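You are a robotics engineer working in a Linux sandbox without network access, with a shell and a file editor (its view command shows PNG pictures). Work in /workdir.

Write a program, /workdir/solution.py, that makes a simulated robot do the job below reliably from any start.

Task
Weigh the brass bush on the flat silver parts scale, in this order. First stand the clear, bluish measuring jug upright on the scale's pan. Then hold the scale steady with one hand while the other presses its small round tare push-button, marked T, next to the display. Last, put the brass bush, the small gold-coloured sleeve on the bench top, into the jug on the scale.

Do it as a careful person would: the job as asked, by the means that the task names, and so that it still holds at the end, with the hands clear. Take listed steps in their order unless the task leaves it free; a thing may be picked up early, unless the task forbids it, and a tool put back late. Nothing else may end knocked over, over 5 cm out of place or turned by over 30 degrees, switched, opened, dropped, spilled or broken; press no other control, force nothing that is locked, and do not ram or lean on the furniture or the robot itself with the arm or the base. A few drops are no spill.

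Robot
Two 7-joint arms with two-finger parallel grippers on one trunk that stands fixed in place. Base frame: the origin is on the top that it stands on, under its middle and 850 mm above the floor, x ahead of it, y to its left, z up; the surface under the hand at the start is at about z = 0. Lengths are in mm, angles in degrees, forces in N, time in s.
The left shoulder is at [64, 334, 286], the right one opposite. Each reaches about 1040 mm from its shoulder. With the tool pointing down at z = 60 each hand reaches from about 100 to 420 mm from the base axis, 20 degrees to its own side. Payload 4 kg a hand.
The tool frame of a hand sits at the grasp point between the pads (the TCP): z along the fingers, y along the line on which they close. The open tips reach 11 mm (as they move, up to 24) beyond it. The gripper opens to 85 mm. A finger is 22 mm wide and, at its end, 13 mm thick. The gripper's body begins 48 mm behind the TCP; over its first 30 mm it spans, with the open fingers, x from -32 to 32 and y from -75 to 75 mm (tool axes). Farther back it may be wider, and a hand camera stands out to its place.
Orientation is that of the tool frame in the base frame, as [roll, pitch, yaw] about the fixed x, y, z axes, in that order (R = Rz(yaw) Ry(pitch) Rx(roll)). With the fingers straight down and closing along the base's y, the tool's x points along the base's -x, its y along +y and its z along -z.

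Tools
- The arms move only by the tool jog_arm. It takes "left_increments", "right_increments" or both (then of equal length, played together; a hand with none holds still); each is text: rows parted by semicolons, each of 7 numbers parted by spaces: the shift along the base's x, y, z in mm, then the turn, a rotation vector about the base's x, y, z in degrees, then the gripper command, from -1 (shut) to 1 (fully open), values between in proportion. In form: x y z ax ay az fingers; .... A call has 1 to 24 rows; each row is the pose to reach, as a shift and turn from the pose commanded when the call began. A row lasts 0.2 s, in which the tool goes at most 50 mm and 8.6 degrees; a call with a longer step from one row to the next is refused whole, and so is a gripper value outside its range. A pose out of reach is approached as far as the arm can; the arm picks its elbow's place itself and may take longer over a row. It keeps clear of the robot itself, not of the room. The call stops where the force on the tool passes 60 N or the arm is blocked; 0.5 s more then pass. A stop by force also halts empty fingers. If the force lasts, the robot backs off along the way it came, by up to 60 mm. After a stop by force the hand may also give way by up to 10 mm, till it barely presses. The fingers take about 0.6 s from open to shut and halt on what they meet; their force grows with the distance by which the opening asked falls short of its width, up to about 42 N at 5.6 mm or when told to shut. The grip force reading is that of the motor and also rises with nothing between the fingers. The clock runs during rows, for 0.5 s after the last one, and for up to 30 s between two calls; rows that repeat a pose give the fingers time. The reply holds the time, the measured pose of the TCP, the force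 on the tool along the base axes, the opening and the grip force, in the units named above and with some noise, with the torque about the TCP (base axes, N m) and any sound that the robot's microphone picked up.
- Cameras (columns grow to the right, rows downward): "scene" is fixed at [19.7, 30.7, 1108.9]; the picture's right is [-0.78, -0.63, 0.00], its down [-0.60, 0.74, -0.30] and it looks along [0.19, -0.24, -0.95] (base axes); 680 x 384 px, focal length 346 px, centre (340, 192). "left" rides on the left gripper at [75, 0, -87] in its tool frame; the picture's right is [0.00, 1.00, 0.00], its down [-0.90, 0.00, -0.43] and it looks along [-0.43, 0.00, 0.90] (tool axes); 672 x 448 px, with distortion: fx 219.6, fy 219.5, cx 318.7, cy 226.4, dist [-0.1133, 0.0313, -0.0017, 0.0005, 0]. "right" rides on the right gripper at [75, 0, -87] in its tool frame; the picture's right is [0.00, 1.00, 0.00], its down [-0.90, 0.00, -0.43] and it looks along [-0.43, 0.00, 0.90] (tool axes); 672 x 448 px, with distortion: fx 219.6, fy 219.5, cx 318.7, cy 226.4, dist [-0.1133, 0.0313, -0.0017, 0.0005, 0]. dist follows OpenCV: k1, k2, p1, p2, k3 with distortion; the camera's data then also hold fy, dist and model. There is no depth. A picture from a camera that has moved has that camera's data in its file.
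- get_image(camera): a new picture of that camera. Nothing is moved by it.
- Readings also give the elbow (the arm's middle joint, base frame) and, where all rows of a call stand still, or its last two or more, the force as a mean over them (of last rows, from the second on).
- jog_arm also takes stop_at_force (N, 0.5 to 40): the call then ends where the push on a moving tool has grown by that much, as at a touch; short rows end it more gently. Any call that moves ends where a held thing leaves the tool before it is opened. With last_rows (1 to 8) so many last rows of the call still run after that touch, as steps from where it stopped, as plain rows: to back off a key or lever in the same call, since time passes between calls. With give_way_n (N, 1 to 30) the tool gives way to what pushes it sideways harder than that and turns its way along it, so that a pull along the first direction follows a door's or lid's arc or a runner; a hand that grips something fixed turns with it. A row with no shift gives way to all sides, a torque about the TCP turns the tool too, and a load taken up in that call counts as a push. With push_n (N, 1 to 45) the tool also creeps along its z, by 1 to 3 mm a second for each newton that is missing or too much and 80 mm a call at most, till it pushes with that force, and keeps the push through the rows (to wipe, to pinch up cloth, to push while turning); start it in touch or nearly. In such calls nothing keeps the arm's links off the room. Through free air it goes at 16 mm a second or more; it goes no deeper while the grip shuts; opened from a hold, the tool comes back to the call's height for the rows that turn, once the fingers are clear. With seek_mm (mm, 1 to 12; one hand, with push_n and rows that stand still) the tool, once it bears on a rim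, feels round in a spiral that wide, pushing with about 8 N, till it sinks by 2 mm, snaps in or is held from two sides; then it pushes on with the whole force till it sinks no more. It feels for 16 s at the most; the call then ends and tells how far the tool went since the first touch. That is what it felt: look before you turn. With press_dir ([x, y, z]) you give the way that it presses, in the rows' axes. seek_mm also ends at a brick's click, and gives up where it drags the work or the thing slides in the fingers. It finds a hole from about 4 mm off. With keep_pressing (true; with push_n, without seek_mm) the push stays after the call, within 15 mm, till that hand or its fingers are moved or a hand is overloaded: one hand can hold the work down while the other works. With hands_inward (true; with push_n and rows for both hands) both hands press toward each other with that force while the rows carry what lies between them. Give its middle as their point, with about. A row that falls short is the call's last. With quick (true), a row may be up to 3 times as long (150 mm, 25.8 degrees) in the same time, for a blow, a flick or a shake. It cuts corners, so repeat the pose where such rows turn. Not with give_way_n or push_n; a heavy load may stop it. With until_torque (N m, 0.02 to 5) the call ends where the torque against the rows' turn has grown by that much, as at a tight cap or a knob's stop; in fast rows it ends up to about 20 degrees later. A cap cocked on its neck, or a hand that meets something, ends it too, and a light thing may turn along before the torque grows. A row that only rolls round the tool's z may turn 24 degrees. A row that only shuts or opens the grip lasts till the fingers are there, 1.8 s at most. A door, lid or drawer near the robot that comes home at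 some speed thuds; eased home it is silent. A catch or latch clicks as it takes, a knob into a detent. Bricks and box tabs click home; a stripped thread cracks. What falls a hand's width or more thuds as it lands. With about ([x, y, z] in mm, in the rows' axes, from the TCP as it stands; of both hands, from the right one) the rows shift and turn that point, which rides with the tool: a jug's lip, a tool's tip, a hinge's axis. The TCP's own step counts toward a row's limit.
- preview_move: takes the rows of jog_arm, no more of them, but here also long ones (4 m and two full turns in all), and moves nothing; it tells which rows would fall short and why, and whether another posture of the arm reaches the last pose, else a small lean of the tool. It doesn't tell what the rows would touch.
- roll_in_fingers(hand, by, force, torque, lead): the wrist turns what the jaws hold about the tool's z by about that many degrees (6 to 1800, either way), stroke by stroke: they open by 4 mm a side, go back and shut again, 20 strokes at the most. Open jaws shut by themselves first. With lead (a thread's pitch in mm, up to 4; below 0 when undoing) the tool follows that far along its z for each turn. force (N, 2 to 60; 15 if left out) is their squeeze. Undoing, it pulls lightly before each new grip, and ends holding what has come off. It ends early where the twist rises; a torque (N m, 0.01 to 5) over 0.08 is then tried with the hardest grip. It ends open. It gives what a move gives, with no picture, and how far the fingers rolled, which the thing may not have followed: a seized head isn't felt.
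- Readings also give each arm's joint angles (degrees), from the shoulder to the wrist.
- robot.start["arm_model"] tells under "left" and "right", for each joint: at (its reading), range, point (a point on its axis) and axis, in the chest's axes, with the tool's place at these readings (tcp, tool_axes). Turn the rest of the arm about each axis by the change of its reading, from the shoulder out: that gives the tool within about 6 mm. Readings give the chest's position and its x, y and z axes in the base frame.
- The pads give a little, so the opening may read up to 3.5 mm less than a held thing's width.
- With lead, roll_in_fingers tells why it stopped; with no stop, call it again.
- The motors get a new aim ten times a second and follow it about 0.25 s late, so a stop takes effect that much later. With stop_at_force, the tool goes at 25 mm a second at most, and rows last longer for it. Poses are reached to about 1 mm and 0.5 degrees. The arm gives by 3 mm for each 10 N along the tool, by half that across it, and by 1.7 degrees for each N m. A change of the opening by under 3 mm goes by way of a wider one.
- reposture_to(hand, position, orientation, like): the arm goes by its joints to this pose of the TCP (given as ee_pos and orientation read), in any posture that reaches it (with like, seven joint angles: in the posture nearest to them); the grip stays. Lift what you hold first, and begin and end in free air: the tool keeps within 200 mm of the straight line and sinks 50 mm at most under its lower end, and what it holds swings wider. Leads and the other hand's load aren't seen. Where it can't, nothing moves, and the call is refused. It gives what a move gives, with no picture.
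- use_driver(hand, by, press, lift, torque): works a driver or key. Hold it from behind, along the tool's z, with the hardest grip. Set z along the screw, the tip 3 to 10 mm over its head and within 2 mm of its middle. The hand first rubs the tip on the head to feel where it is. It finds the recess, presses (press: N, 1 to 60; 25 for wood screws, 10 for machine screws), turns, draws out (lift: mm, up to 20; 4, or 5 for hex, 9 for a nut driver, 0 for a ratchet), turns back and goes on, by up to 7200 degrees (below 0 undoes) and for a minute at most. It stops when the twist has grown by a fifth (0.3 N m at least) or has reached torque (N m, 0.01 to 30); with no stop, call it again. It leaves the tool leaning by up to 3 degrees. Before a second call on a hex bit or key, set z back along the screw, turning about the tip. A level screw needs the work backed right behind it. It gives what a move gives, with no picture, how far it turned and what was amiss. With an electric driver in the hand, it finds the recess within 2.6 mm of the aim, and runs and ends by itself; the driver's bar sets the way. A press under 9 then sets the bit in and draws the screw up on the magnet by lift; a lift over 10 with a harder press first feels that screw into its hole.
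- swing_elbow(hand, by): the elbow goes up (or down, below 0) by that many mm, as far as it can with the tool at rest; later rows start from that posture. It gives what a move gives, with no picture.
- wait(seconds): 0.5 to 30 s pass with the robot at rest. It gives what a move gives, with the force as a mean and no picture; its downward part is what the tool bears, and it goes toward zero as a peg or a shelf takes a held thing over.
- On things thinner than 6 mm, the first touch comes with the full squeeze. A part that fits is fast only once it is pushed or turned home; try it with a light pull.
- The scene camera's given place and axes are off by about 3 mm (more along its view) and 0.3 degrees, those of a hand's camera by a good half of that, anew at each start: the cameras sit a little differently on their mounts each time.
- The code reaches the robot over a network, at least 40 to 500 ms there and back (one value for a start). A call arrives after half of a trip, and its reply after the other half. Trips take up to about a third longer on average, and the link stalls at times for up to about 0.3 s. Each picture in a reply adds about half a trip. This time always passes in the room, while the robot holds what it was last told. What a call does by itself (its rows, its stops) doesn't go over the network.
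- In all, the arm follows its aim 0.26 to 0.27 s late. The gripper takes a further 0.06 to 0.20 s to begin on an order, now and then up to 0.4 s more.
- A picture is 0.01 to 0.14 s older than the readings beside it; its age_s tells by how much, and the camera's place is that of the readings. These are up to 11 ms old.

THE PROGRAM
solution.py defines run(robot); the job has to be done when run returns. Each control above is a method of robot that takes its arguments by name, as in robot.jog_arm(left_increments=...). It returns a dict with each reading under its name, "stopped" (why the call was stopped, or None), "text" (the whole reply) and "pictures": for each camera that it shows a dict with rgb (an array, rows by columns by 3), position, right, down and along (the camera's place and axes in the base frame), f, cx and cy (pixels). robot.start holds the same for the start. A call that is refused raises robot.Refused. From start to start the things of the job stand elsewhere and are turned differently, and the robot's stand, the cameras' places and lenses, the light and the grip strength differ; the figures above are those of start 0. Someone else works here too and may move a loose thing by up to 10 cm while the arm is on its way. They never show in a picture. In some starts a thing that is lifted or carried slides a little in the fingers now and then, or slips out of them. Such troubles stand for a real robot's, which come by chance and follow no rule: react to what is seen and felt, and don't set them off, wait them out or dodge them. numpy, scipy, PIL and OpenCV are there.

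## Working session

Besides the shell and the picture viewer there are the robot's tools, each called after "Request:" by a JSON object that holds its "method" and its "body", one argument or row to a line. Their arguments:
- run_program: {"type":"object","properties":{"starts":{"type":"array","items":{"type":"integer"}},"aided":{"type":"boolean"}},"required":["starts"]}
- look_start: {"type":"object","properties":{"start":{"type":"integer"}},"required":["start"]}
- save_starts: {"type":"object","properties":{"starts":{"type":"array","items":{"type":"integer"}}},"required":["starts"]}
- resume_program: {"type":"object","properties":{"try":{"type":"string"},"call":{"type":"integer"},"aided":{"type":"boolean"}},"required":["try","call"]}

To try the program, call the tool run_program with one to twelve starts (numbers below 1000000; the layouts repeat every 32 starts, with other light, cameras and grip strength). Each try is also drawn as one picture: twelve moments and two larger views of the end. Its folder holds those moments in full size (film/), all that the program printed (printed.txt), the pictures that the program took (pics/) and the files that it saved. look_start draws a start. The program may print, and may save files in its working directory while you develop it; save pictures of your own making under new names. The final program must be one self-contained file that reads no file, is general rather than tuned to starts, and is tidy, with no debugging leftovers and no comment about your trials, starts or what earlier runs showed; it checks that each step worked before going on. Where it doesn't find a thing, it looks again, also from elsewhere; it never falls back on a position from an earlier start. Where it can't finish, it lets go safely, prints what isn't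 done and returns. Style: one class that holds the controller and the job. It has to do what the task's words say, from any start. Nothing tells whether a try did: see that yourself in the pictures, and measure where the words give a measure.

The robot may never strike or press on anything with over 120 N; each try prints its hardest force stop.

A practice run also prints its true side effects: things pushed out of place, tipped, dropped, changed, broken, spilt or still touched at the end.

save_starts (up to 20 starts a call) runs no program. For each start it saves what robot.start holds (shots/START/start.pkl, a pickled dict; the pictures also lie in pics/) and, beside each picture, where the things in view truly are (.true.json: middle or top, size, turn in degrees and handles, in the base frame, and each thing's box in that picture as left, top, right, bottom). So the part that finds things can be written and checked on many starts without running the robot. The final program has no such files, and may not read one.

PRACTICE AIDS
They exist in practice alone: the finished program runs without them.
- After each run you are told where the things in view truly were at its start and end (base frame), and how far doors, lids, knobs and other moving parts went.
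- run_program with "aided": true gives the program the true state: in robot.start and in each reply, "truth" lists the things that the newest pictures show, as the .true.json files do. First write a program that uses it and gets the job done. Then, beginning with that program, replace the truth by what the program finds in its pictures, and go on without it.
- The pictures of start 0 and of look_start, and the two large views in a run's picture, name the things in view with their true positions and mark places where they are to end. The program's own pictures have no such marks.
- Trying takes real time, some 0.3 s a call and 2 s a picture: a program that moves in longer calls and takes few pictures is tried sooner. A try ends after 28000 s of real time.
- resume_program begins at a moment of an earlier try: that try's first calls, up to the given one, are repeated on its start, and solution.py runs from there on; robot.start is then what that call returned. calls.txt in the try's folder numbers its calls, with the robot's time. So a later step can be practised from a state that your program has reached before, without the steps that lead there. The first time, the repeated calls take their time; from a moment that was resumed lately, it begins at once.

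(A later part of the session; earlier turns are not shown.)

```bash
cd /workdir; cat build.sh; wc src/*; cat src/e_job.py
```

```text
#!/bin/bash
cd /workdir; touch src/d_vision.py
cat src/a_head.py src/b_kin.py src/c_things.py src/d_vision.py src/e_job.py > dev/job.py
case $1 in
 aided) cat dev/job.py dev/logwrap.py dev/stub.py > solution.py;;
 log) cat dev/job.py dev/logwrap.py dev/logrun.py > solution.py;;
 final) cp dev/job.py solution.py;;
esac
   14    64   389 src/a_head.py
  227  1330  9897 src/b_kin.py
  104   710  4941 src/c_things.py
  363  2352 18264 src/d_vision.py
  846  4423 42900 src/e_job.py
 1554  8879 76391 total


# ---------------------------------------------------------------- the controller and the job
class BushWeigher:
    """Looks, plans and moves both arms; whatever goes wrong in a step raises RuntimeError."""

    STEPS = ("standing the jug on the scale", "taring the scale", "putting the bush into the jug")
    ROUNDS, PATIENCE, TRIES = 32, 9, 5
    HOLD_FORCE = 10.0
    PINCH_OPENING, BUSH_OPENING = 48.0, 62.0
    JUG_HOVER, JUG_CARRY, BUSH_HOVER, TOUCH_HOVER = 95.0, 38.0, 60.0, 32.0
    BUSH_DEPTH, DROP_HOVER, LOOKOUT_HEIGHT = 54.0, 112.0, 420.0

    def __init__(self, robot):
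        self.robot = robot
        self.state = robot.start
        self.opening = {hand: FULL_OPENING for hand in HANDS}
        self.load = {hand: None for hand in HANDS}
        self.free_height = {hand: 0.0 for hand in HANDS}
        self.failed_postures = {hand: [] for hand in HANDS}
        self.random = np.random.default_rng(0)
        self.locators = dict(LOCATORS)
        self.places, self.lost = {}, set(LOCATORS)
        self.empty = (apart(CELLS[..., None, :], ROBOT_FEET) < 110).any(-1)
        self.filled = np.zeros_like(self.empty)
        self.clutter_distance = None
        self.tared = False
        self.steps_done = 0

    # ------------------------------------------------------------ readings
    @staticmethod
    def other(hand):
        return HANDS[hand == "left"]

    def joints(self, hand):
        return np.array(self.state[f"{hand}_joint angles"], float)

    def pose(self, hand):
        axes = Rotation.from_euler("xyz", self.state[f"{hand}_orientation"], degrees=True)
        return pose_from(self.state[f"{hand}_ee_pos"], axes.as_matrix())

    def width(self, hand):
        return self.state[f"{hand}_gripper_width"]

    def tool(self, hand):
        """Balls that cover the gripper and what it holds, in the tool frame."""
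        balls = hand_balls(self.width(hand))
        return balls if self.load[hand] is None else np.vstack([balls, self.load[hand]["balls"]])

    def arm(self, hand):
        return arm_balls(hand, self.joints(hand), self.tool(hand))

    def mishap(self, hand, message, joints=None):
        """An error to raise; later plans will shun the posture in which it came about."""
        self.failed_postures[hand].append(self.joints(hand) if joints is None else joints)
        return RuntimeError(message)

    # ------------------------------------------------------------ looking
    def look(self, camera):
        picture = self.robot.get_image(camera=camera)["pictures"][camera]
        balls = [TRUNK_BALLS]
        for hand in HANDS:
            tool = np.vstack([hand_balls(self.width(hand)), KNUCKLE_BALLS])
            balls += [mirrored(hand, COLUMN_BALLS), arm_balls(hand, self.joints(hand), tool)]
        return make_view(picture, np.vstack(balls))

    def is_credible(self, name, place, eye):
        """A sighting far from the last place counts only for a lost thing, seen steeply."""
        return (alike(place, self.places.get(name), 150)
                or name in self.lost and apart(place, eye) < 1.8 * eye[2])

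    def spot(self, names, cameras):
        """Update the places of things from new pictures; tells whether all of them showed."""
        views, all_seen = [self.look(camera) for camera in cameras], True
        for name in names:
            found = ((view["position"], self.locators[name](view, self.places)) for view in views)
            found = [(np.linalg.norm(eye - place[:3]), place) for eye, place in found
                     if place is not None and self.is_credible(name, place, eye)]
            if not found:
                all_seen = False
                continue
            distance, place = min(found, key=lambda sighting: sighting[0])
            if distance < 450 or not alike(place, self.places.get(name), 25):
                self.places[name] = place
            self.lost.discard(name)
        self.note_clutter(views)
        return all_seen

    def note_clutter(self, views):
        """Keep track of the space that things other than those of the job may fill."""
        for empty, filled in map(carve, views):
            self.empty |= empty
            self.filled |= filled
        for name in self.places.keys() - self.lost:
            self.empty[apart(CELLS, self.places[name]) < FOOTPRINTS[name]] = True
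        clutter = np.logical_and.accumulate(~self.empty, -1) & self.filled
        self.clutter_distance = CELL * (ndimage.distance_transform_edt(~clutter) - 0.5)

    def spot_from(self, name, hand):
        """Look for a thing, from close by if this hand's camera shows it."""
        return self.spot([name], [hand]) or self.spot([name], ["scene", self.other(hand)])

    def confirm(self, name, hand):
        if not self.spot_from(name, hand):
            self.lost.add(name)
            raise self.mishap(hand, f"the {name} is not in sight")

    def check_unmoved(self, name, before, distance, degrees=180.0):
        if not alike(self.places[name], before, distance, degrees):
            raise RuntimeError(f"the {name} is not where it was seen before")

    def mind_jug(self, hand):
        """Before a hand goes down beside the jug, see that it has not been moved into the way."""
        before = self.places.get("jug")
        if before is not None and self.spot_from("jug", hand):
            self.check_unmoved("jug", before, 16)

    def lookouts(self, points):
        """Bring a hand's camera high over each point in turn, and yield that hand."""
        yaws, leans = combinations(range(0, 360, 45), (0, 20))
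        for point in points:
            poses = make_pose([*point[:2], self.LOOKOUT_HEIGHT], yaws, 0.0, leans)
            poses[:, :3] -= pose_axes(poses) @ HAND_CAMERA
            options = []
            for hand in HANDS:
                cost, joints = self.rate_poses(hand, poses, 0.0, self.tool(hand),
                                               self.parked_partner(hand), start=self.joints(hand))
                options += [(cost[k], hand, joints[k, 0]) for k in ranked(cost)[:1]]
            if options:
                _, hand, joints = min(options, key=lambda option: option[0])
                self.travel({hand: joints})
                yield hand

    def search(self, name):
        """If a thing is lost, look for it from above: where it was last, then all over the bench."""
        if name in self.lost:
            last = [self.places[name]] if name in self.places else []
            if not any(self.spot([name], [hand, "scene"])
                       for hand in self.lookouts([*last, *SEARCH_POINTS])):
                raise RuntimeError(f"the {name} cannot be found")

    # ------------------------------------------------------------ moving
    def jog(self, hand, rows, **options):
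        """Play rows of shift and turn; returns why the call stopped, if it did."""
        command = 2 * self.opening[hand] / FULL_OPENING - 1
        text = ";".join(" ".join(f"{value:.3f}" for value in (*row, command)) for row in rows)
        self.state = self.robot.jog_arm(**{f"{hand}_increments": text}, **options)
        self.check_load(hand)
        return self.state["stopped"]

    def shift(self, hand, target, speed=120.0, **options):
        """Move the tool in a straight line; returns why it stopped, if it did."""
        here = self.pose(hand)
        spin = Rotation.from_matrix(pose_axes(target) @ pose_axes(here).T).as_rotvec(degrees=True)
        move = np.concatenate([target[:3] - here[:3], spin])
        count = max(np.linalg.norm(move[:3]) / (0.2 * speed), np.linalg.norm(spin) / 5)
        count = min(int(count) + 1, 24)
        stopped = self.jog(hand, np.linspace(0, move, count + 1)[1:], **options)
        if not stopped and np.linalg.norm(self.pose(hand)[:3] - target[:3]) > 6:
            raise self.mishap(hand, f"the {hand} hand fell short of its aim")
        return stopped

    def rise(self, hand, height, speed=70.0):
        self.shift(hand, raised(self.pose(hand), height), speed)

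    def retreat(self, hand):
        """Go straight back up to where the hand is known to be free."""
        for _ in range(2):  # The first move after a slip is cut short.
            height = self.free_height[hand] - self.pose(hand)[2]
            if height > 3:
                self.jog(hand, np.linspace(0, [0, 0, height, 0, 0, 0], int(height / 15) + 2)[1:])
        self.free_height[hand] = 0.0

    def set_opening(self, hand, opening):
        if opening != self.opening[hand]:
            self.opening[hand] = opening
            self.jog(hand, np.zeros((1, 6)))

    def wait(self, seconds):
        self.state = self.robot.wait(seconds=seconds)

    def follow(self, hand, corners):
        """Go through these postures, in steps short enough to stay on the planned path."""
        for corner in corners:
            start = self.joints(hand)
            if self.lowest(hand, corner) < JUG_HEIGHT + SCALE_TOP < self.lowest(hand, start):
                self.mind_jug(hand)
            count = int(np.abs(corner - start)[:6].max() / 55) + 1
            for joints in np.linspace(start, corner, count + 1)[1:]:
                position, axes = tool_frame(hand, joints)
                orientation = Rotation.from_matrix(axes).as_euler("xyz", degrees=True)
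                try:
                    self.state = self.robot.reposture_to(
                        hand=hand, position=position.tolist(), orientation=orientation.tolist(),
                        like=joints.tolist())
                except self.robot.Refused as refusal:
                    raise self.mishap(hand, f"a move was refused: {refusal}", joints) from refusal
                self.free_height[hand] = position[2]
                self.check_load(hand)
                if self.state["stopped"]:
                    raise self.mishap(hand, f"the {hand} arm was stopped: {self.state['stopped']}")

    def parked(self, hand):
        """A posture with the hand raised on its own side, out of the other arm's way."""
        joints = self.joints(hand)
        if np.abs(joints - PARKED)[:6].max() < 8:
            return joints
        return np.append(PARKED[:6], np.clip(joints[6], -150, 150))

    def travel(self, goals):
        """Take the arms to these postures, in an order in which neither blocks the other.

        An arm that has no goal is parked.
        """
        a, b = sorted(((hand, goals.get(hand, self.parked(hand))) for hand in HANDS),
                      key=lambda move: move[0] in goals)
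        a_aside, b_aside = ((hand, self.parked(hand)) for hand, _ in (a, b))
        for moves in ([a, b], [b, a], [b_aside, a, b], [a_aside, b, a],
                      [a_aside, b_aside, a, b], [b_aside, a_aside, b, a]):
            routes = self.routes(moves)
            if routes is not None:
                for hand, corners in routes:
                    self.follow(hand, corners)
                return
        for hand, goal in goals.items():
            self.failed_postures[hand].append(goal)
        raise RuntimeError("the arms have no free way")

    # ------------------------------------------------------------ planning
    def clearance(self, hand, balls, partner, touching=None):
        """Least gap from an arm's balls to the robot, the bench and the known things.

        touching is the name of a thing that the fingers may meet, and how far the rest of the
        hand may go down into it.
        """
        fixed = [TRUNK_BALLS, mirrored(self.other(hand), COLUMN_BALLS)]
        gap = gaps(balls, np.vstack(fixed + ([] if partner is None else [partner]))).min(-1)
        lower, upper = balls[..., UPPER_ARM_BALLS + 3:, :], balls[..., :UPPER_ARM_BALLS, :]
        gap = np.minimum(gap, gaps(lower, mirrored(hand, COLUMN_BALLS)).min(-1))
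        gap = np.minimum(gap, gaps(lower, upper).min(-1))
        body = balls[..., :BODY_BALLS, :]
        gap = np.minimum(gap, (body[..., 2] - body[..., 3]).min(-1) - SCALE_TOP)
        for name in POSTS.keys() & self.places.keys():
            posts = np.c_[on_thing(self.places[name], POSTS[name][:, :3]), POSTS[name][:, 3:]]
            if touching and name == touching[0]:
                near = 2 * post_gaps(body, posts - [0, 0, touching[1], 0, 0])
            else:
                near = post_gaps(balls, posts)
            gap = np.minimum(gap, near.min(-1))
        return gap

    def clutter_cost(self, balls):
        """How near the balls come to space that other things on the bench may fill."""
        cells = np.moveaxis((balls[..., :3] - CELLS[0, 0, 0]) / CELL, -1, 0)
        gap = ndimage.map_coordinates(self.clutter_distance, cells, order=1, mode="nearest")
        gap += np.maximum(balls[..., 2] - CLUTTER_TOP, 0) - balls[..., 3]
        return 12 * np.sqrt((shortfall(np.maximum(gap, -15), 30) ** 2).sum(-1))

    def from_mishaps(self, hand, joints):
        """Degrees from postures to each one in which something has gone wrong."""
        failed = np.reshape(self.failed_postures[hand], (-1, 7))
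        return np.abs(joints[:, None] - failed).max(-1)

    def posture_cost(self, hand, joints, tool, partner, touching=None):
        """How cramped postures are; infinite for those that cannot be used."""
        cost = np.full(joints.shape[:-1], np.inf)
        usable = joint_room(joints) > 2.5
        parts = [np.zeros(0)]
        for start in range(0, usable.sum(), 1000):
            chunk = joints[usable][start:start + 1000]
            balls = arm_balls(hand, chunk, tool)
            gap = self.clearance(hand, balls, partner, touching)
            part = (40 * shortfall(joint_room(chunk), 18) + 10 * shortfall(abs(chunk[:, 5]), 20)
                    + 50 * shortfall(gap, 40) + 250 * shortfall(gap, 13) + self.clutter_cost(balls)
                    + 80 * shortfall(self.from_mishaps(hand, chunk), 40).sum(-1))
            parts.append(np.where(gap > 3, part, np.inf))
        cost[usable] = np.concatenate(parts)
        return cost

    def rate_poses(self, hand, poses, hover, tool, partner, touching=None, start=None):
        """Cost of coming down onto each pose from above, and the postures above and on it."""
        joints = solve_arm(hand, raised(poses, hover)[:, None], ARM_STYLES)
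        natural = (joint_room(joints) > 2.5) & (np.abs(joints[..., [2, 4]]).max(-1) < 115)
        index, style = np.nonzero(natural)
        above = joints[index, style]
        pairs = np.stack([above, nudge_arm(hand, poses[index], above)], 1)
        cost = self.posture_cost(hand, pairs, tool, partner, touching).max(-1)
< truncated lines 302-560 >
...e above it, and the pinch as a function of its place."""
        grasps = combinations((-120, -90, -60, 60, 90, 120), (1, -1), (0, -14, 14, -28, 28))
        targets, target_cost = self.jug_targets()
        pinches = pinch_pose(self.places["jug"], grasps)
        tool, options = hand_balls(self.PINCH_OPENING), []
        for hand in HANDS:
            cost, joints = self.rate_poses(hand, pinches, self.JUG_HOVER, tool,
                                           self.parked_partner(hand), ("jug", 0), self.joints(hand))
            cost += 0.6 * np.abs(grasps[2])
            options += [(cost[k], hand, joints[k, 0], grasps[:, k])
                        for k in np.nonzero(np.isfinite(cost))[0]]
        best = np.inf, None
        for cost, hand, above, grasp in sorted(options, key=lambda option: option[0]):
            if cost > best[0]:
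                break
            onward, _ = self.rate_poses(hand, pinch_pose(targets, grasp), self.JUG_CARRY - SCALE_TOP,
                                        tool, self.parked_partner(hand), ("jug", 0), above)
            if cost + (onward + target_cost).min() < best[0]:
                best = cost + (onward + target_cost).min(), (hand, above, grasp)
        if best[1] is None:
            raise RuntimeError("no hand can take the jug to the scale")
        hand, above, grasp = best[1]
        return hand, above, lambda place: pinch_pose(place, grasp)

    def stand_jug_on_scale(self):
        hand, _, grasp_pose = plan = self.plan_pinch()
        self.pick_up("jug", plan, self.PINCH_OPENING, self.JUG_HOVER, (1.8, 12.0))
        self.rise(hand, self.JUG_CARRY - self.load[hand]["place"][2])
        hover = self.JUG_CARRY - SCALE_TOP
        for _ in range(self.TRIES):
            targets, cost = self.jug_targets()
            choice = self.carry(hand, grasp_pose(targets), hover, cost)
            self.confirm("scale", hand)
            target = np.append(on_thing(self.places["scale"], PAN), targets[choice, 3])
            if apart(target, targets[choice]) > 20:
                continue
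            self.shift(hand, raised(grasp_pose(target), hover))
            touched = self.shift(hand, raised(grasp_pose(target), -25), speed=12, stop_at_force=3)
            self.spot(["scale"], [hand])
            if touched and apart(target, on_thing(self.places["scale"], PAN)) < 14:
                self.let_go(hand)
                return
            self.retreat(hand)
        raise RuntimeError("the jug cannot be set on the pan")

    # ------------------------------------------------------------ step 2: the tare
    def touches(self, hand, spots):
        """Ways to put the shut fingers on one of these spots of the scale, cheapest first.

        Each is its cost, the arm's balls there, the posture above, and the spot, yaw and lean.
        """
        scale, tool = self.places["scale"], hand_balls(0.0)
        index, turns, leans = combinations(range(len(spots)), range(0, 360, 18),
                                           (-34, -24, -15, 24, 34, 44, 55, 66))
        spots = spots[index.astype(int)]
        rear = spots[:, 1] > 0
        spots[:, 1] += rear * TIP_HALF_EDGE * np.abs(heading(turns)[:, 0])
        poses = touch_pose(on_thing(scale, spots), scale[3] + turns, leans)
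        cost, joints = self.rate_poses(hand, poses, self.TOUCH_HOVER, tool, None,
                                       start=self.joints(hand))
        outward = -np.sign(leans) * heading(turns)[:, 1]
        rim_cost = np.where(outward > 0.8, 45 - 30 * outward, np.inf)
        cost += 0.2 * np.abs(leans) + np.where(rear, rim_cost, 0)
        return [(cost[k], arm_balls(hand, joints[k, 1], tool), joints[k, 0],
                 (spots[k], poses[k, 3], leans[k])) for k in ranked(cost)]

    def plan_tare(self):
        """The holding hand, then the posture above and the touch for it and for the other hand."""
        best = np.inf, None
        for holder in HANDS:
            holds = self.touches(holder, HOLD_SPOTS)
            if not holds:
                continue
            hold_cost, hold_balls = (np.array([hold[k] for hold in holds]) for k in (0, 1))
            for press_cost, press_balls, *press in self.touches(self.other(holder), BUTTON[None]):
                gap = gaps(hold_balls, press_balls).min(-1)
                cost = np.where(gap > 10, press_cost + hold_cost + 60 * shortfall(gap, 55), np.inf)
                if cost.min() < best[0]:
                    best = cost.min(), (holder, holds[cost.argmin()][2:], press)
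        if best[1] is None:
            raise RuntimeError("the two hands cannot reach the scale together")
        return best[1]

    def aim_at_scale(self, hand, touch, planned):
        """The pose for a touch, after a close look at the scale."""
        spot, yaw, lean = touch
        self.confirm("scale", hand)
        self.check_unmoved("scale", planned, 18, 8)
        return touch_pose(on_thing(self.places["scale"], spot), yaw, lean)

    def hold_scale(self, hand, pose):
        if (self.shift(hand, raised(pose, 12), stop_at_force=4)
                or not self.shift(hand, raised(pose, -8), speed=8, stop_at_force=3)):
            raise self.mishap(hand, "the holding hand did not come down on the scale")
        self.jog(hand, np.zeros((8, 6)), push_n=self.HOLD_FORCE, press_dir=[0, 0, -1],
                 keep_pressing=True)
        self.check_hold(hand, pose)

    def check_hold(self, hand, pose):
        if (self.state[f"{hand}_contact_force"][2] < 0.4 * self.HOLD_FORCE
                or abs(self.pose(hand)[2] - pose[2]) > 8):
            raise self.mishap(hand, "the scale is not held")

    def press_button(self, hand, pose):
        """Press till the button clicks, trying close beside the aim if it does not."""
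        for aside in [np.zeros(3), *(6 * heading(pose[3] + np.array([0, 180, 90, 270])))]:
            aim = pose + np.append(aside, np.zeros(3))
            if self.shift(hand, raised(aim, 7), speed=60, stop_at_force=4):
                break
            self.shift(hand, raised(aim, -8), speed=5, stop_at_force=6)
            clicked = "click" in str(self.state.get("heard"))
            self.rise(hand, 10, speed=10)
            if clicked:
                return
        raise self.mishap(hand, "the tare button did not click")

    def display_is_zero(self):
        """Read the display, from above if need be; where it is illegible, the click must do."""
        scale = self.places["scale"]
        points = on_thing(scale, DISPLAY + [[0, -20, 0], [0, -110, 0]])
        for camera in itertools.chain(HANDS, self.lookouts(points)):
            zero = read_display(self.look(camera), scale)
            if zero is not None:
                return zero
        return True

    def tare(self):
        planned = self.places["scale"]
        holder, (over_hold, hold), (over_button, press) = self.plan_tare()
        presser = self.other(holder)
        for hand in HANDS:
            self.set_opening(hand, 0.0)
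        self.travel({holder: over_hold, presser: over_button})
        pose = self.aim_at_scale(holder, hold, planned)
        self.hold_scale(holder, pose)
        self.press_button(presser, self.aim_at_scale(presser, press, self.places["scale"]))
        self.wait(2.0)  # The scale takes its zero a moment after the button is let go.
        self.check_hold(holder, pose)
        self.jog(holder, np.outer(range(1, 7), [0, 0, 1, 0, 0, 0]))
        self.recover()
        self.tared = self.display_is_zero()
        if not self.tared:
            raise self.mishap(holder, "the display does not read zero", over_hold)

    # ------------------------------------------------------------ step 3: the bush
    def drop_poses(self, width):
        """Tool poses as deep in the tapering jug as leaves the fingers room to open, and their cost.

        They have most room when they close along the line from the handle to the spout.
        """
        jug = self.places["jug"]
        turns, leans = combinations(range(0, 360, 15), (0, -10, 10, -20, 20))
        roomy = np.abs(np.sin(np.radians(turns))) > 0.95
        mouth = jug[:3] + JUG_HEIGHT * UP - 3 * np.outer(roomy, heading(jug[3]))
        poses = make_pose(mouth, jug[3] + turns, 0.0, leans)
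        depth = self.BUSH_DEPTH - 4.3 * max(width - 2 * BUSH_SLEEVE, 0) - np.abs(leans) - 14 * ~roomy
        poses[:, :2] += KNUCKLE_SETBACK * pose_axes(poses)[:, :2, 2]
        askew = np.minimum(np.abs(np.cos(np.radians(turns))), 0.5)
        cost = 0.8 * np.abs(leans) + 12 * askew + 8 * ~roomy
        return raised(poses, -np.maximum(depth, 12)), cost

    def failed_yaws(self, place):
        """The yaws with which a hand has had a mishap right at this place."""
        poses = (pose_from(*tool_frame(hand, joints))
                 for hand in HANDS for joints in self.failed_postures[hand])
        return [pose[3] for pose in poses if np.linalg.norm(pose[:3] - place[:3]) < 70]

    def plan_bush_grip(self):
        """The hand for the bush, its posture above it, and the grip as a function of its place.

        Where the bush lies against something, the fingertips may take it from further back.
        """
        bush, tool, best = self.places["bush"], hand_balls(self.BUSH_OPENING), (np.inf, None)
        grasps = np.hstack([combinations(range(0, 360, 15), range(-48, 49, 12), [10]),
                            combinations(range(0, 360, 6), (-36, 50), (20, 29))])
        yaws, leans, setbacks = grasps
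        grips = bush_pose(bush, grasps)
        gap = scale_gaps(placed(tool, grips[:, :3], pose_axes(grips)), self.places["scale"]).min(-1)
        grip_cost = 0.2 * np.abs(leans) + (leans / 9) ** 2 + (setbacks / 5) ** 2
        grip_cost += 50 * shortfall(gap, 12)
        for yaw in self.failed_yaws(bush):
            grip_cost += 30 * np.cos(np.radians(yaws - yaw)) ** 4
        drops, drop_cost = self.drop_poses(2 * BUSH_SLEEVE)
        for hand in HANDS:
            partner = self.parked_partner(hand)
            cost, joints = self.rate_poses(hand, grips, self.BUSH_HOVER, tool, partner,
                                           ("bush", 0), self.joints(hand))
            onward, _ = self.rate_poses(hand, drops, self.DROP_HOVER, hand_balls(2 * BUSH_SLEEVE),
                                        partner, ("jug", self.BUSH_DEPTH))
            cost += grip_cost + (onward + drop_cost).min()
            if cost.min() < best[0]:
                best = cost.min(), (hand, joints[cost.argmin(), 0], grasps[:, cost.argmin()])
        if best[1] is None:
            raise RuntimeError("no hand can take the bush to the jug")
        hand, above, grasp = best[1]
        return hand, above, lambda place: bush_pose(place, grasp)

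    def take_bush(self):
        """Lift the bush and return the hand; if it is caught by the flange, try other ways first."""
        hand, *_ = plan = self.plan_bush_grip()
        self.pick_up("bush", plan, self.BUSH_OPENING, self.BUSH_HOVER, (22.0, 51.0))
        self.locators["bush"] = locate_handled_bush
        place = self.load[hand]["place"]
        if self.width(hand) > BUSH_SLEEVE + BUSH_FLANGE and len(self.failed_yaws(place)) < 3:
            self.forget_load(hand)
            self.set_opening(hand, self.BUSH_OPENING)
            raise self.mishap(hand, "the bush sits badly between the fingers")
        drawn_back = self.pose(hand)  # Away from what the bush may lie against.
        drawn_back[:2] += drawn_back[:2] - place[:2]
        for height in (10.0, 45.0):
            self.shift(hand, raised(drawn_back, height), speed=70)
        return hand

    def release_in_jug(self, hand):
        """Open the fingers no more than needed, for the jug is narrow, and draw them out."""
        width = self.width(hand)
        self.forget_load(hand)
        for extra in (4, 8, 14):
            self.set_opening(hand, width + extra)
            self.set_opening(hand, 10.0)
            if self.width(hand) < 16:
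                break
            self.rise(hand, 20)
        self.retreat(hand)

    def put_bush_in_jug(self):
        hand = self.take_bush()
        for _ in range(self.TRIES):
            width = self.width(hand)
            poses, cost = self.drop_poses(width)
            choice = self.carry(hand, poses, self.DROP_HOVER, cost, ("jug", self.BUSH_DEPTH))
            self.confirm("jug", hand)
            if not self.jug_is_on_pan():
                raise RuntimeError("the jug has left the middle of the pan")
            pose = self.drop_poses(width)[0][choice]
            if not alike(pose, poses[choice], 20, 20):
                continue
            self.shift(hand, raised(pose, self.DROP_HOVER - 8))
            touched = self.shift(hand, pose, speed=25, stop_at_force=3)
            depth = self.places["jug"][2] + JUG_HEIGHT - self.pose(hand)[2]
            if depth > 5:
                if touched:
                    self.rise(hand, min(depth, 35))
                self.release_in_jug(hand)
                return
            self.retreat(hand)
        raise RuntimeError("the bush does not go into the jug")

    # ------------------------------------------------------------ the whole job
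    def do_next_step(self):
        """See which steps have worked so far, and do the first one that has not."""
        self.spot(LOCATORS, CAMERAS)
        self.search("scale")
        self.search("jug")
        self.steps_done = 0
        if not self.jug_is_on_pan():
            self.tared = self.tared and self.bush_is_in_jug()
            return self.stand_jug_on_scale()
        self.steps_done = 1
        if not self.tared:
            return self.tare()
        self.steps_done = 2
        self.search("bush")
        if not self.bush_is_in_jug():
            return self.put_bush_in_jug()
        self.steps_done = 3

    def jug_is_on_pan(self):
        return apart(self.places["jug"], on_thing(self.places["scale"], PAN)) < 21

    def bush_is_in_jug(self):
        return alike(self.places["jug"], self.places.get("bush"), JUG_FOOT)

    def clear_hands(self):
        self.travel({})

    def attempt(self, action):
        """Free the hands and act; returns what went wrong, if anything."""
        try:
            self.recover()
            action()
        except (RuntimeError, self.robot.Refused) as trouble:
            print(f"Setback: {trouble}.")
            return str(trouble)
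        return None

    def run(self):
        troubles = []
        for _ in range(self.ROUNDS):
            trouble = self.attempt(self.do_next_step)
            troubles += [trouble] if trouble else []
            if self.steps_done == len(self.STEPS) or troubles.count(trouble) == self.PATIENCE:
                break
        undone = list(self.STEPS[self.steps_done:])
        if all(self.attempt(self.clear_hands) for _ in range(self.TRIES)):
            undone.append("clearing the hands")
        print("Not done: " + ", ".join(undone) + "." if undone else "Done.")


def run(robot):
    BushWeigher(robot).run()
```

```bash
cd /workdir; python3 - <<'E'
import cv2, numpy as np
d='runs/065_start5144/pics/'
names=['090_right','102_right','103_scene','106_right','112_right','114_scene','118_right','124_left','130_right','134_right','150_right','208_right','212_right','214_right','216_right']
ims=[]
for n in names:
    im=cv2.imread(d+n+'.png'); im=cv2.resize(im,(504,336)); cv2.putText(im,n,(5,18),0,0.6,(0,255,255),2); ims.append(im)
while len(ims)%4: ims.append(np.zeros_like(ims[0]))
cv2.imwrite('dev/a.png',np.vstack([np.hstack(ims[i:i+4]) for i in range(0,len(ims),4)]))
E
sed -n 300,562p src/e_job.py
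```

```text
        """Height of the lowest point of the forearm, the hand and its load."""
        balls = arm_balls(hand, joints, self.tool(hand))[..., UPPER_ARM_BALLS - 2:, :]
        return (balls[..., 2] - balls[..., 3]).min(-1)

    def gap(self, hand, joints):
        return self.clearance(hand, arm_balls(hand, joints, self.tool(hand)),
                              self.arm(self.other(hand)))

    def is_free(self, hand, corners, margin):
        """Whether a path keeps a margin, its height and clear of mishaps, wherever its ends do."""
        path = joint_path(corners)
        room, height = joint_room(path), self.lowest(hand, path)
        near_mishap = self.from_mishaps(hand, path) < 12
        if (room.min() < min(2, room[[0, -1]].min())
                or height.min() < min(CLUTTER_TOP, height[[0, -1]].min() - 6)
                or (near_mishap & ~near_mishap[0] & ~near_mishap[-1]).any()):
            return False
        gap = self.gap(hand, path)
        return gap.min() > min(margin, gap[[0, -1]].min() - 3)

    def way_up(self, hand, joints):
        """Postures from this one steeply up to above all clutter."""
        reach, angle, righting = combinations((0, 25, 55), range(0, 360, 45), (0, 12))
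        corners = [joints]
        while self.lowest(hand, corners[-1]) < CLUTTER_TOP:
            pose = pose_from(*tool_frame(hand, corners[-1]))
            poses = np.tile(raised(pose, min(55, CLUTTER_TOP + 15 - self.lowest(hand, corners[-1]))),
                            (len(reach), 1))
            poses[:, :3] += reach[:, None] * heading(angle)
            poses[:, 5] -= np.clip(pose[5], -righting, righting)
            options = nudge_arm(hand, poses, np.tile(corners[-1], (len(poses), 1)))
            cost = 0.1 * (reach + righting) + self.posture_cost(
                hand, options, self.tool(hand), self.arm(self.other(hand)))
            free = (options[k] for k in ranked(cost)
                    if self.is_free(hand, [corners[-1], options[k]], 12))
            corners.append(next(free, None))
            if corners[-1] is None or len(corners) > 12:
                raise RuntimeError(f"the {hand} arm has no way up")
        return self.straightened(hand, corners)

    def straightened(self, hand, corners):
        """Leave out the corners that hardly change a path."""
        def clutter(some):
            return self.clutter_cost(arm_balls(hand, joint_path(some), self.tool(hand))).max()

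        kept, index = [corners[0]], 0
        while index < len(corners) - 1:
            for end in range(len(corners) - 1, index, -1):
                short = [corners[index], corners[end]]
                if end == index + 1 or (self.is_free(hand, short, 20)
                                        and clutter(short) < clutter(corners[index:end + 1]) + 2):
                    break
            kept.append(corners[end])
            index = end
        return kept

    def way_across(self, hand, first, last):
        """Postures to pass between two high ones, so as to miss the robot itself."""
        spread = np.array([35, 25, 30, 25, 20, 25, 10.0]) * self.random.uniform(0.2, 1.5, (800, 1))
        vias = (first + last) / 2 + spread * self.random.normal(size=spread.shape)
        vias = vias[(joint_room(vias) > 8) & (self.lowest(hand, vias) > CLUTTER_TOP)]
        vias = vias[self.gap(hand, vias) > 35]
        length = np.linalg.norm(vias - first, axis=-1) + np.linalg.norm(vias - last, axis=-1)
        for detour in itertools.chain([[]], vias[np.argsort(length), None], zip(vias, vias[1:])):
            if self.is_free(hand, [first, *detour, last], 25):
                return list(detour)
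        raise RuntimeError(f"the {hand} arm has no way across")

    def route(self, hand, goal):
        """Postures that lead to goal: up, across above all clutter, and down."""
        start = self.joints(hand)
        if np.abs(goal - start).max() < 1.5:
            return []
        if gaps(arm_balls(hand, goal, self.tool(hand)), self.arm(self.other(hand))).min() < 6:
            raise RuntimeError(f"the other arm is in the {hand} one's place")
        track = tool_frame(hand, joint_path([start, goal]))[0]
        if (apart(track, track[-1]).max() < 110 and np.abs(goal - start).max() < 60
                and self.is_free(hand, [start, goal], 20)):
            return [goal]
        up, down = self.way_up(hand, start), self.way_up(hand, goal)[::-1]
        return up[1:] + self.way_across(hand, up[-1], down[0]) + down

    def routes(self, moves):
        """Routes for moves in a row, each planned for where the others leave the arms, or None."""
        readings, routes = self.state, []
        try:
            for hand, goal in moves:
                routes.append((hand, self.route(hand, goal)))
                self.state = {**self.state, f"{hand}_joint angles": goal}
        except RuntimeError:
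            return None
        finally:
            self.state = readings
        return routes

    def low_route(self, hand, goal):
        """Cost and postures of the best way to carry a load to goal, low over the bench."""
        start = self.joints(hand)
        ends = pose_from(*tool_frame(hand, np.array([start, goal])))
        yaws = np.unwrap(pose_from(*tool_frame(hand, joint_path([start, goal])))[:, 3], period=360)
        ends[:, 3] = yaws[[0, -1]]
        length = max(apart(*ends), 1.0)
        count = int(max(length / 150, np.abs(goal - start)[:6].max() / 35)) + 1
        climbs = [(0.0, 1.0)]
        if ends[1, 2] > ends[0, 2] + 40:
            climbs = [(max(1 - 220 / length, 0), max(1 - 150 / length, 0.01)),
                      (0.0, np.clip(1 - 150 / length, 0.01, 0.15))]
        best = np.inf, None
        for early, climb in enumerate(climbs):
            share = np.linspace(0, 1, max(count, 2) + 1)
            share = np.union1d(share[np.abs(share[:, None] - climb).min(-1) > 0.1], [0, *climb, 1])
            guide = start + np.outer(share, goal - start)
            bow = np.outer(np.sin(np.pi * share), heading(bearing(ends[1] - ends[0]) + 90))
            for bulge in (0, -50, 50, -110, 110, -180, 180, -260, 260):
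                poses = ends[0] + np.outer(share, ends[1] - ends[0])
                poses[:, :3] += bulge * bow
                poses[:, 2] = np.interp(share, climb, ends[:, 2])
                corners = nudge_arm(hand, poses, guide)
                if np.isnan(corners).any() or np.abs(np.diff(corners[:, :6], axis=0)).max() > 54:
                    continue
                path = joint_path(corners)
                gap = self.gap(hand, path)
                path = path[np.argmax((gap > 3) | (gap < gap[0] - 3)):]  # A tight spot may be left.
                cost = self.posture_cost(hand, path, self.tool(hand), self.arm(self.other(hand)))
                cost = (cost.max() + cost.mean()) / 2 + 0.05 * abs(bulge) + 6 * early
                if cost < best[0]:
                    best = cost, corners[1:]
        return best

    def carry(self, hand, poses, hover, extra_cost, touching=None):
        """Carry the load to above the best of these poses; returns that pose's index."""
        tool = self.tool(hand)
        cost, joints = self.rate_poses(hand, poses, hover, tool, self.arm(self.other(hand)),
                                       touching, self.joints(hand))
        cost += extra_cost
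        routes = {k: self.low_route(hand, joints[k, 0]) for k in ranked(cost)[:4]}
        if not routes:
            raise RuntimeError(f"the {hand} hand cannot get there with its load")
        best = min(routes, key=lambda k: cost[k] + routes[k][0])
        if not np.isfinite(routes[best][0]):
            self.travel({hand: joints[best, 0]})
        elif self.load[hand]["name"] == "jug":
            self.feel_way(hand, routes[best][1])
        else:
            self.follow(hand, routes[best][1])
        return best

    def feel_way(self, hand, corners):
        """Take the jug through these postures so slowly that a touch stops it."""
        self.check_jug_hangs(hand)
        for corner in corners:
            met = self.shift(hand, pose_from(*tool_frame(hand, corner)), speed=25, stop_at_force=3)
            self.check_jug_hangs(hand)
            if met:
                raise self.mishap(hand, "the jug met something on its way")
            self.free_height[hand] = self.pose(hand)[2]
            if np.abs(corner - self.joints(hand)).max() > 6:
                self.follow(hand, [corner])

    # ------------------------------------------------------------ picking up and letting go
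    def pick_up(self, name, plan, opening, hover, widths):
        """Come down on a thing while watching it, and grip it."""
        hand, above, grasp_pose = plan
        planned = self.places[name]
        self.set_opening(hand, opening)
        self.travel({hand: above})
        for height in (hover - 22, 0.0):
            self.confirm(name, hand)
            self.check_unmoved(name, planned, 20, 20 if name == "jug" else 180)
            place = np.append(self.places[name][:3], planned[3])
            if self.shift(hand, raised(grasp_pose(place), height), speed=25, stop_at_force=5):
                raise self.mishap(hand, f"the fingers met something on the way down to the {name}")
        self.spot([name], [hand])
        self.check_unmoved(name, place, 12)
        self.set_opening(hand, 0.0)
        if not widths[0] < self.width(hand) < widths[1]:
            self.set_opening(hand, opening)
            raise self.mishap(hand, f"the fingers missed the {name}")
        here = self.pose(hand)
        balls = placed(HELD_BALLS[name], place[:3] - here[:3], turn(2, place[3]))
        self.load[hand] = {"name": name, "width": self.width(hand), "from": here, "place": place,
                           "balls": placed(balls, np.zeros(3), pose_axes(here).T), "go back": True}
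        del self.places[name]

    def place_under(self, hand):
        """Where the load would stand if it were lowered."""
        load, pose = self.load[hand], self.pose(hand)
        turned = pose[3] - load["from"][3]
        position = pose[:3] + turn(2, turned) @ (load["place"][:3] - load["from"][:3])
        return standing(np.append(position, load["place"][3] + turned), self.places["scale"])

    def forget_load(self, hand):
        """From now on expect the load to stand under the hand, till a picture shows it."""
        name, place = self.load[hand]["name"], self.place_under(hand)
        self.places[name], self.load[hand] = place, None
        self.lost.add(name)
        self.free_height[hand] = max(self.free_height[hand], place[2] + POSTS[name][0, 2] + 60)

    def check_load(self, hand):
        load = self.load[hand]
        if load is not None and self.width(hand) < 0.4 * load["width"]:
            self.forget_load(hand)
            raise RuntimeError(f"the {load['name']} slipped out of the {hand} hand")

    def check_jug_hangs(self, hand):
        """A jug that has slid down onto the bench is to be let go there, if clear of the scale."""
        self.wait(0.5)
        self.check_load(hand)
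        if self.state[f"{hand}_mean force"][2] > -JUG_WEIGHT / 2:
            foot = within_thing(self.places["scale"], self.place_under(hand)[:3])
            self.load[hand]["go back"] &= (np.abs(foot[:2]) < SCALE_HALF + JUG_FOOT).all()
            raise RuntimeError("the jug has slid down in the fingers")

    def let_go(self, hand):
        self.forget_load(hand)
        self.set_opening(hand, self.width(hand) + 30)
        self.retreat(hand)

    def put_back(self, hand):
        """Set the load down about where it was taken from or, if it is not to go back, right here."""
        load = self.load[hand]
        if load["go back"]:
            load["go back"] = False
            self.rise(hand, 20.0)
            aside = np.vstack([np.zeros(3), 40 * heading(np.arange(0, 360, 45))])
            self.carry(hand, load["from"] + np.c_[aside, 0 * aside], 58.0, 60 * aside.any(-1))
        floor = self.pose(hand)
        floor[2] = load["from"][2] - load["place"][2] - 25
        self.shift(hand, floor, speed=20, stop_at_force=3)
        self.let_go(hand)

    def recover(self):
        """Set down whatever is held and lift both hands off the work."""
        for hand in HANDS:
            if self.load[hand] is not None:
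                self.put_back(hand)
            self.retreat(hand)

    # ------------------------------------------------------------ step 1: the jug
    def jug_targets(self):
        """Places for the jug on the pan, and a cost for a handle that points at the display."""
        scale, turns = self.places["scale"], np.arange(-180.0, 180.0, 30.0)
        places = np.c_[np.tile(on_thing(scale, PAN), (len(turns), 1)), scale[3] + 90 + turns]
        return places, 20 * (turns / 180) ** 2

    def plan_pinch(self):
        """The hand for the jug, its posture above it, and the pinch as a function of its place."""
        grasps = combinations((-120, -90, -60, 60, 90, 120), (1, -1), (0, -14, 14, -28, 28))
        targets, target_cost = self.jug_targets()
        pinches = pinch_pose(self.places["jug"], grasps)
        tool, options = hand_balls(self.PINCH_OPENING), []
        for hand in HANDS:
            cost, joints = self.rate_poses(hand, pinches, self.JUG_HOVER, tool,
                                           self.parked_partner(hand), ("jug", 0), self.joints(hand))
            cost += 0.6 * np.abs(grasps[2])
            options += [(cost[k], hand, joints[k, 0], grasps[:, k])
                        for k in np.nonzero(np.isfinite(cost))[0]]
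        best = np.inf, None
        for cost, hand, above, grasp in sorted(options, key=lambda option: option[0]):
            if cost > best[0]:
                break
            onward, _ = self.rate_poses(hand, pinch_pose(targets, grasp), self.JUG_CARRY - SCALE_TOP,
                                        tool, self.parked_partner(hand), ("jug", 0), above)
```

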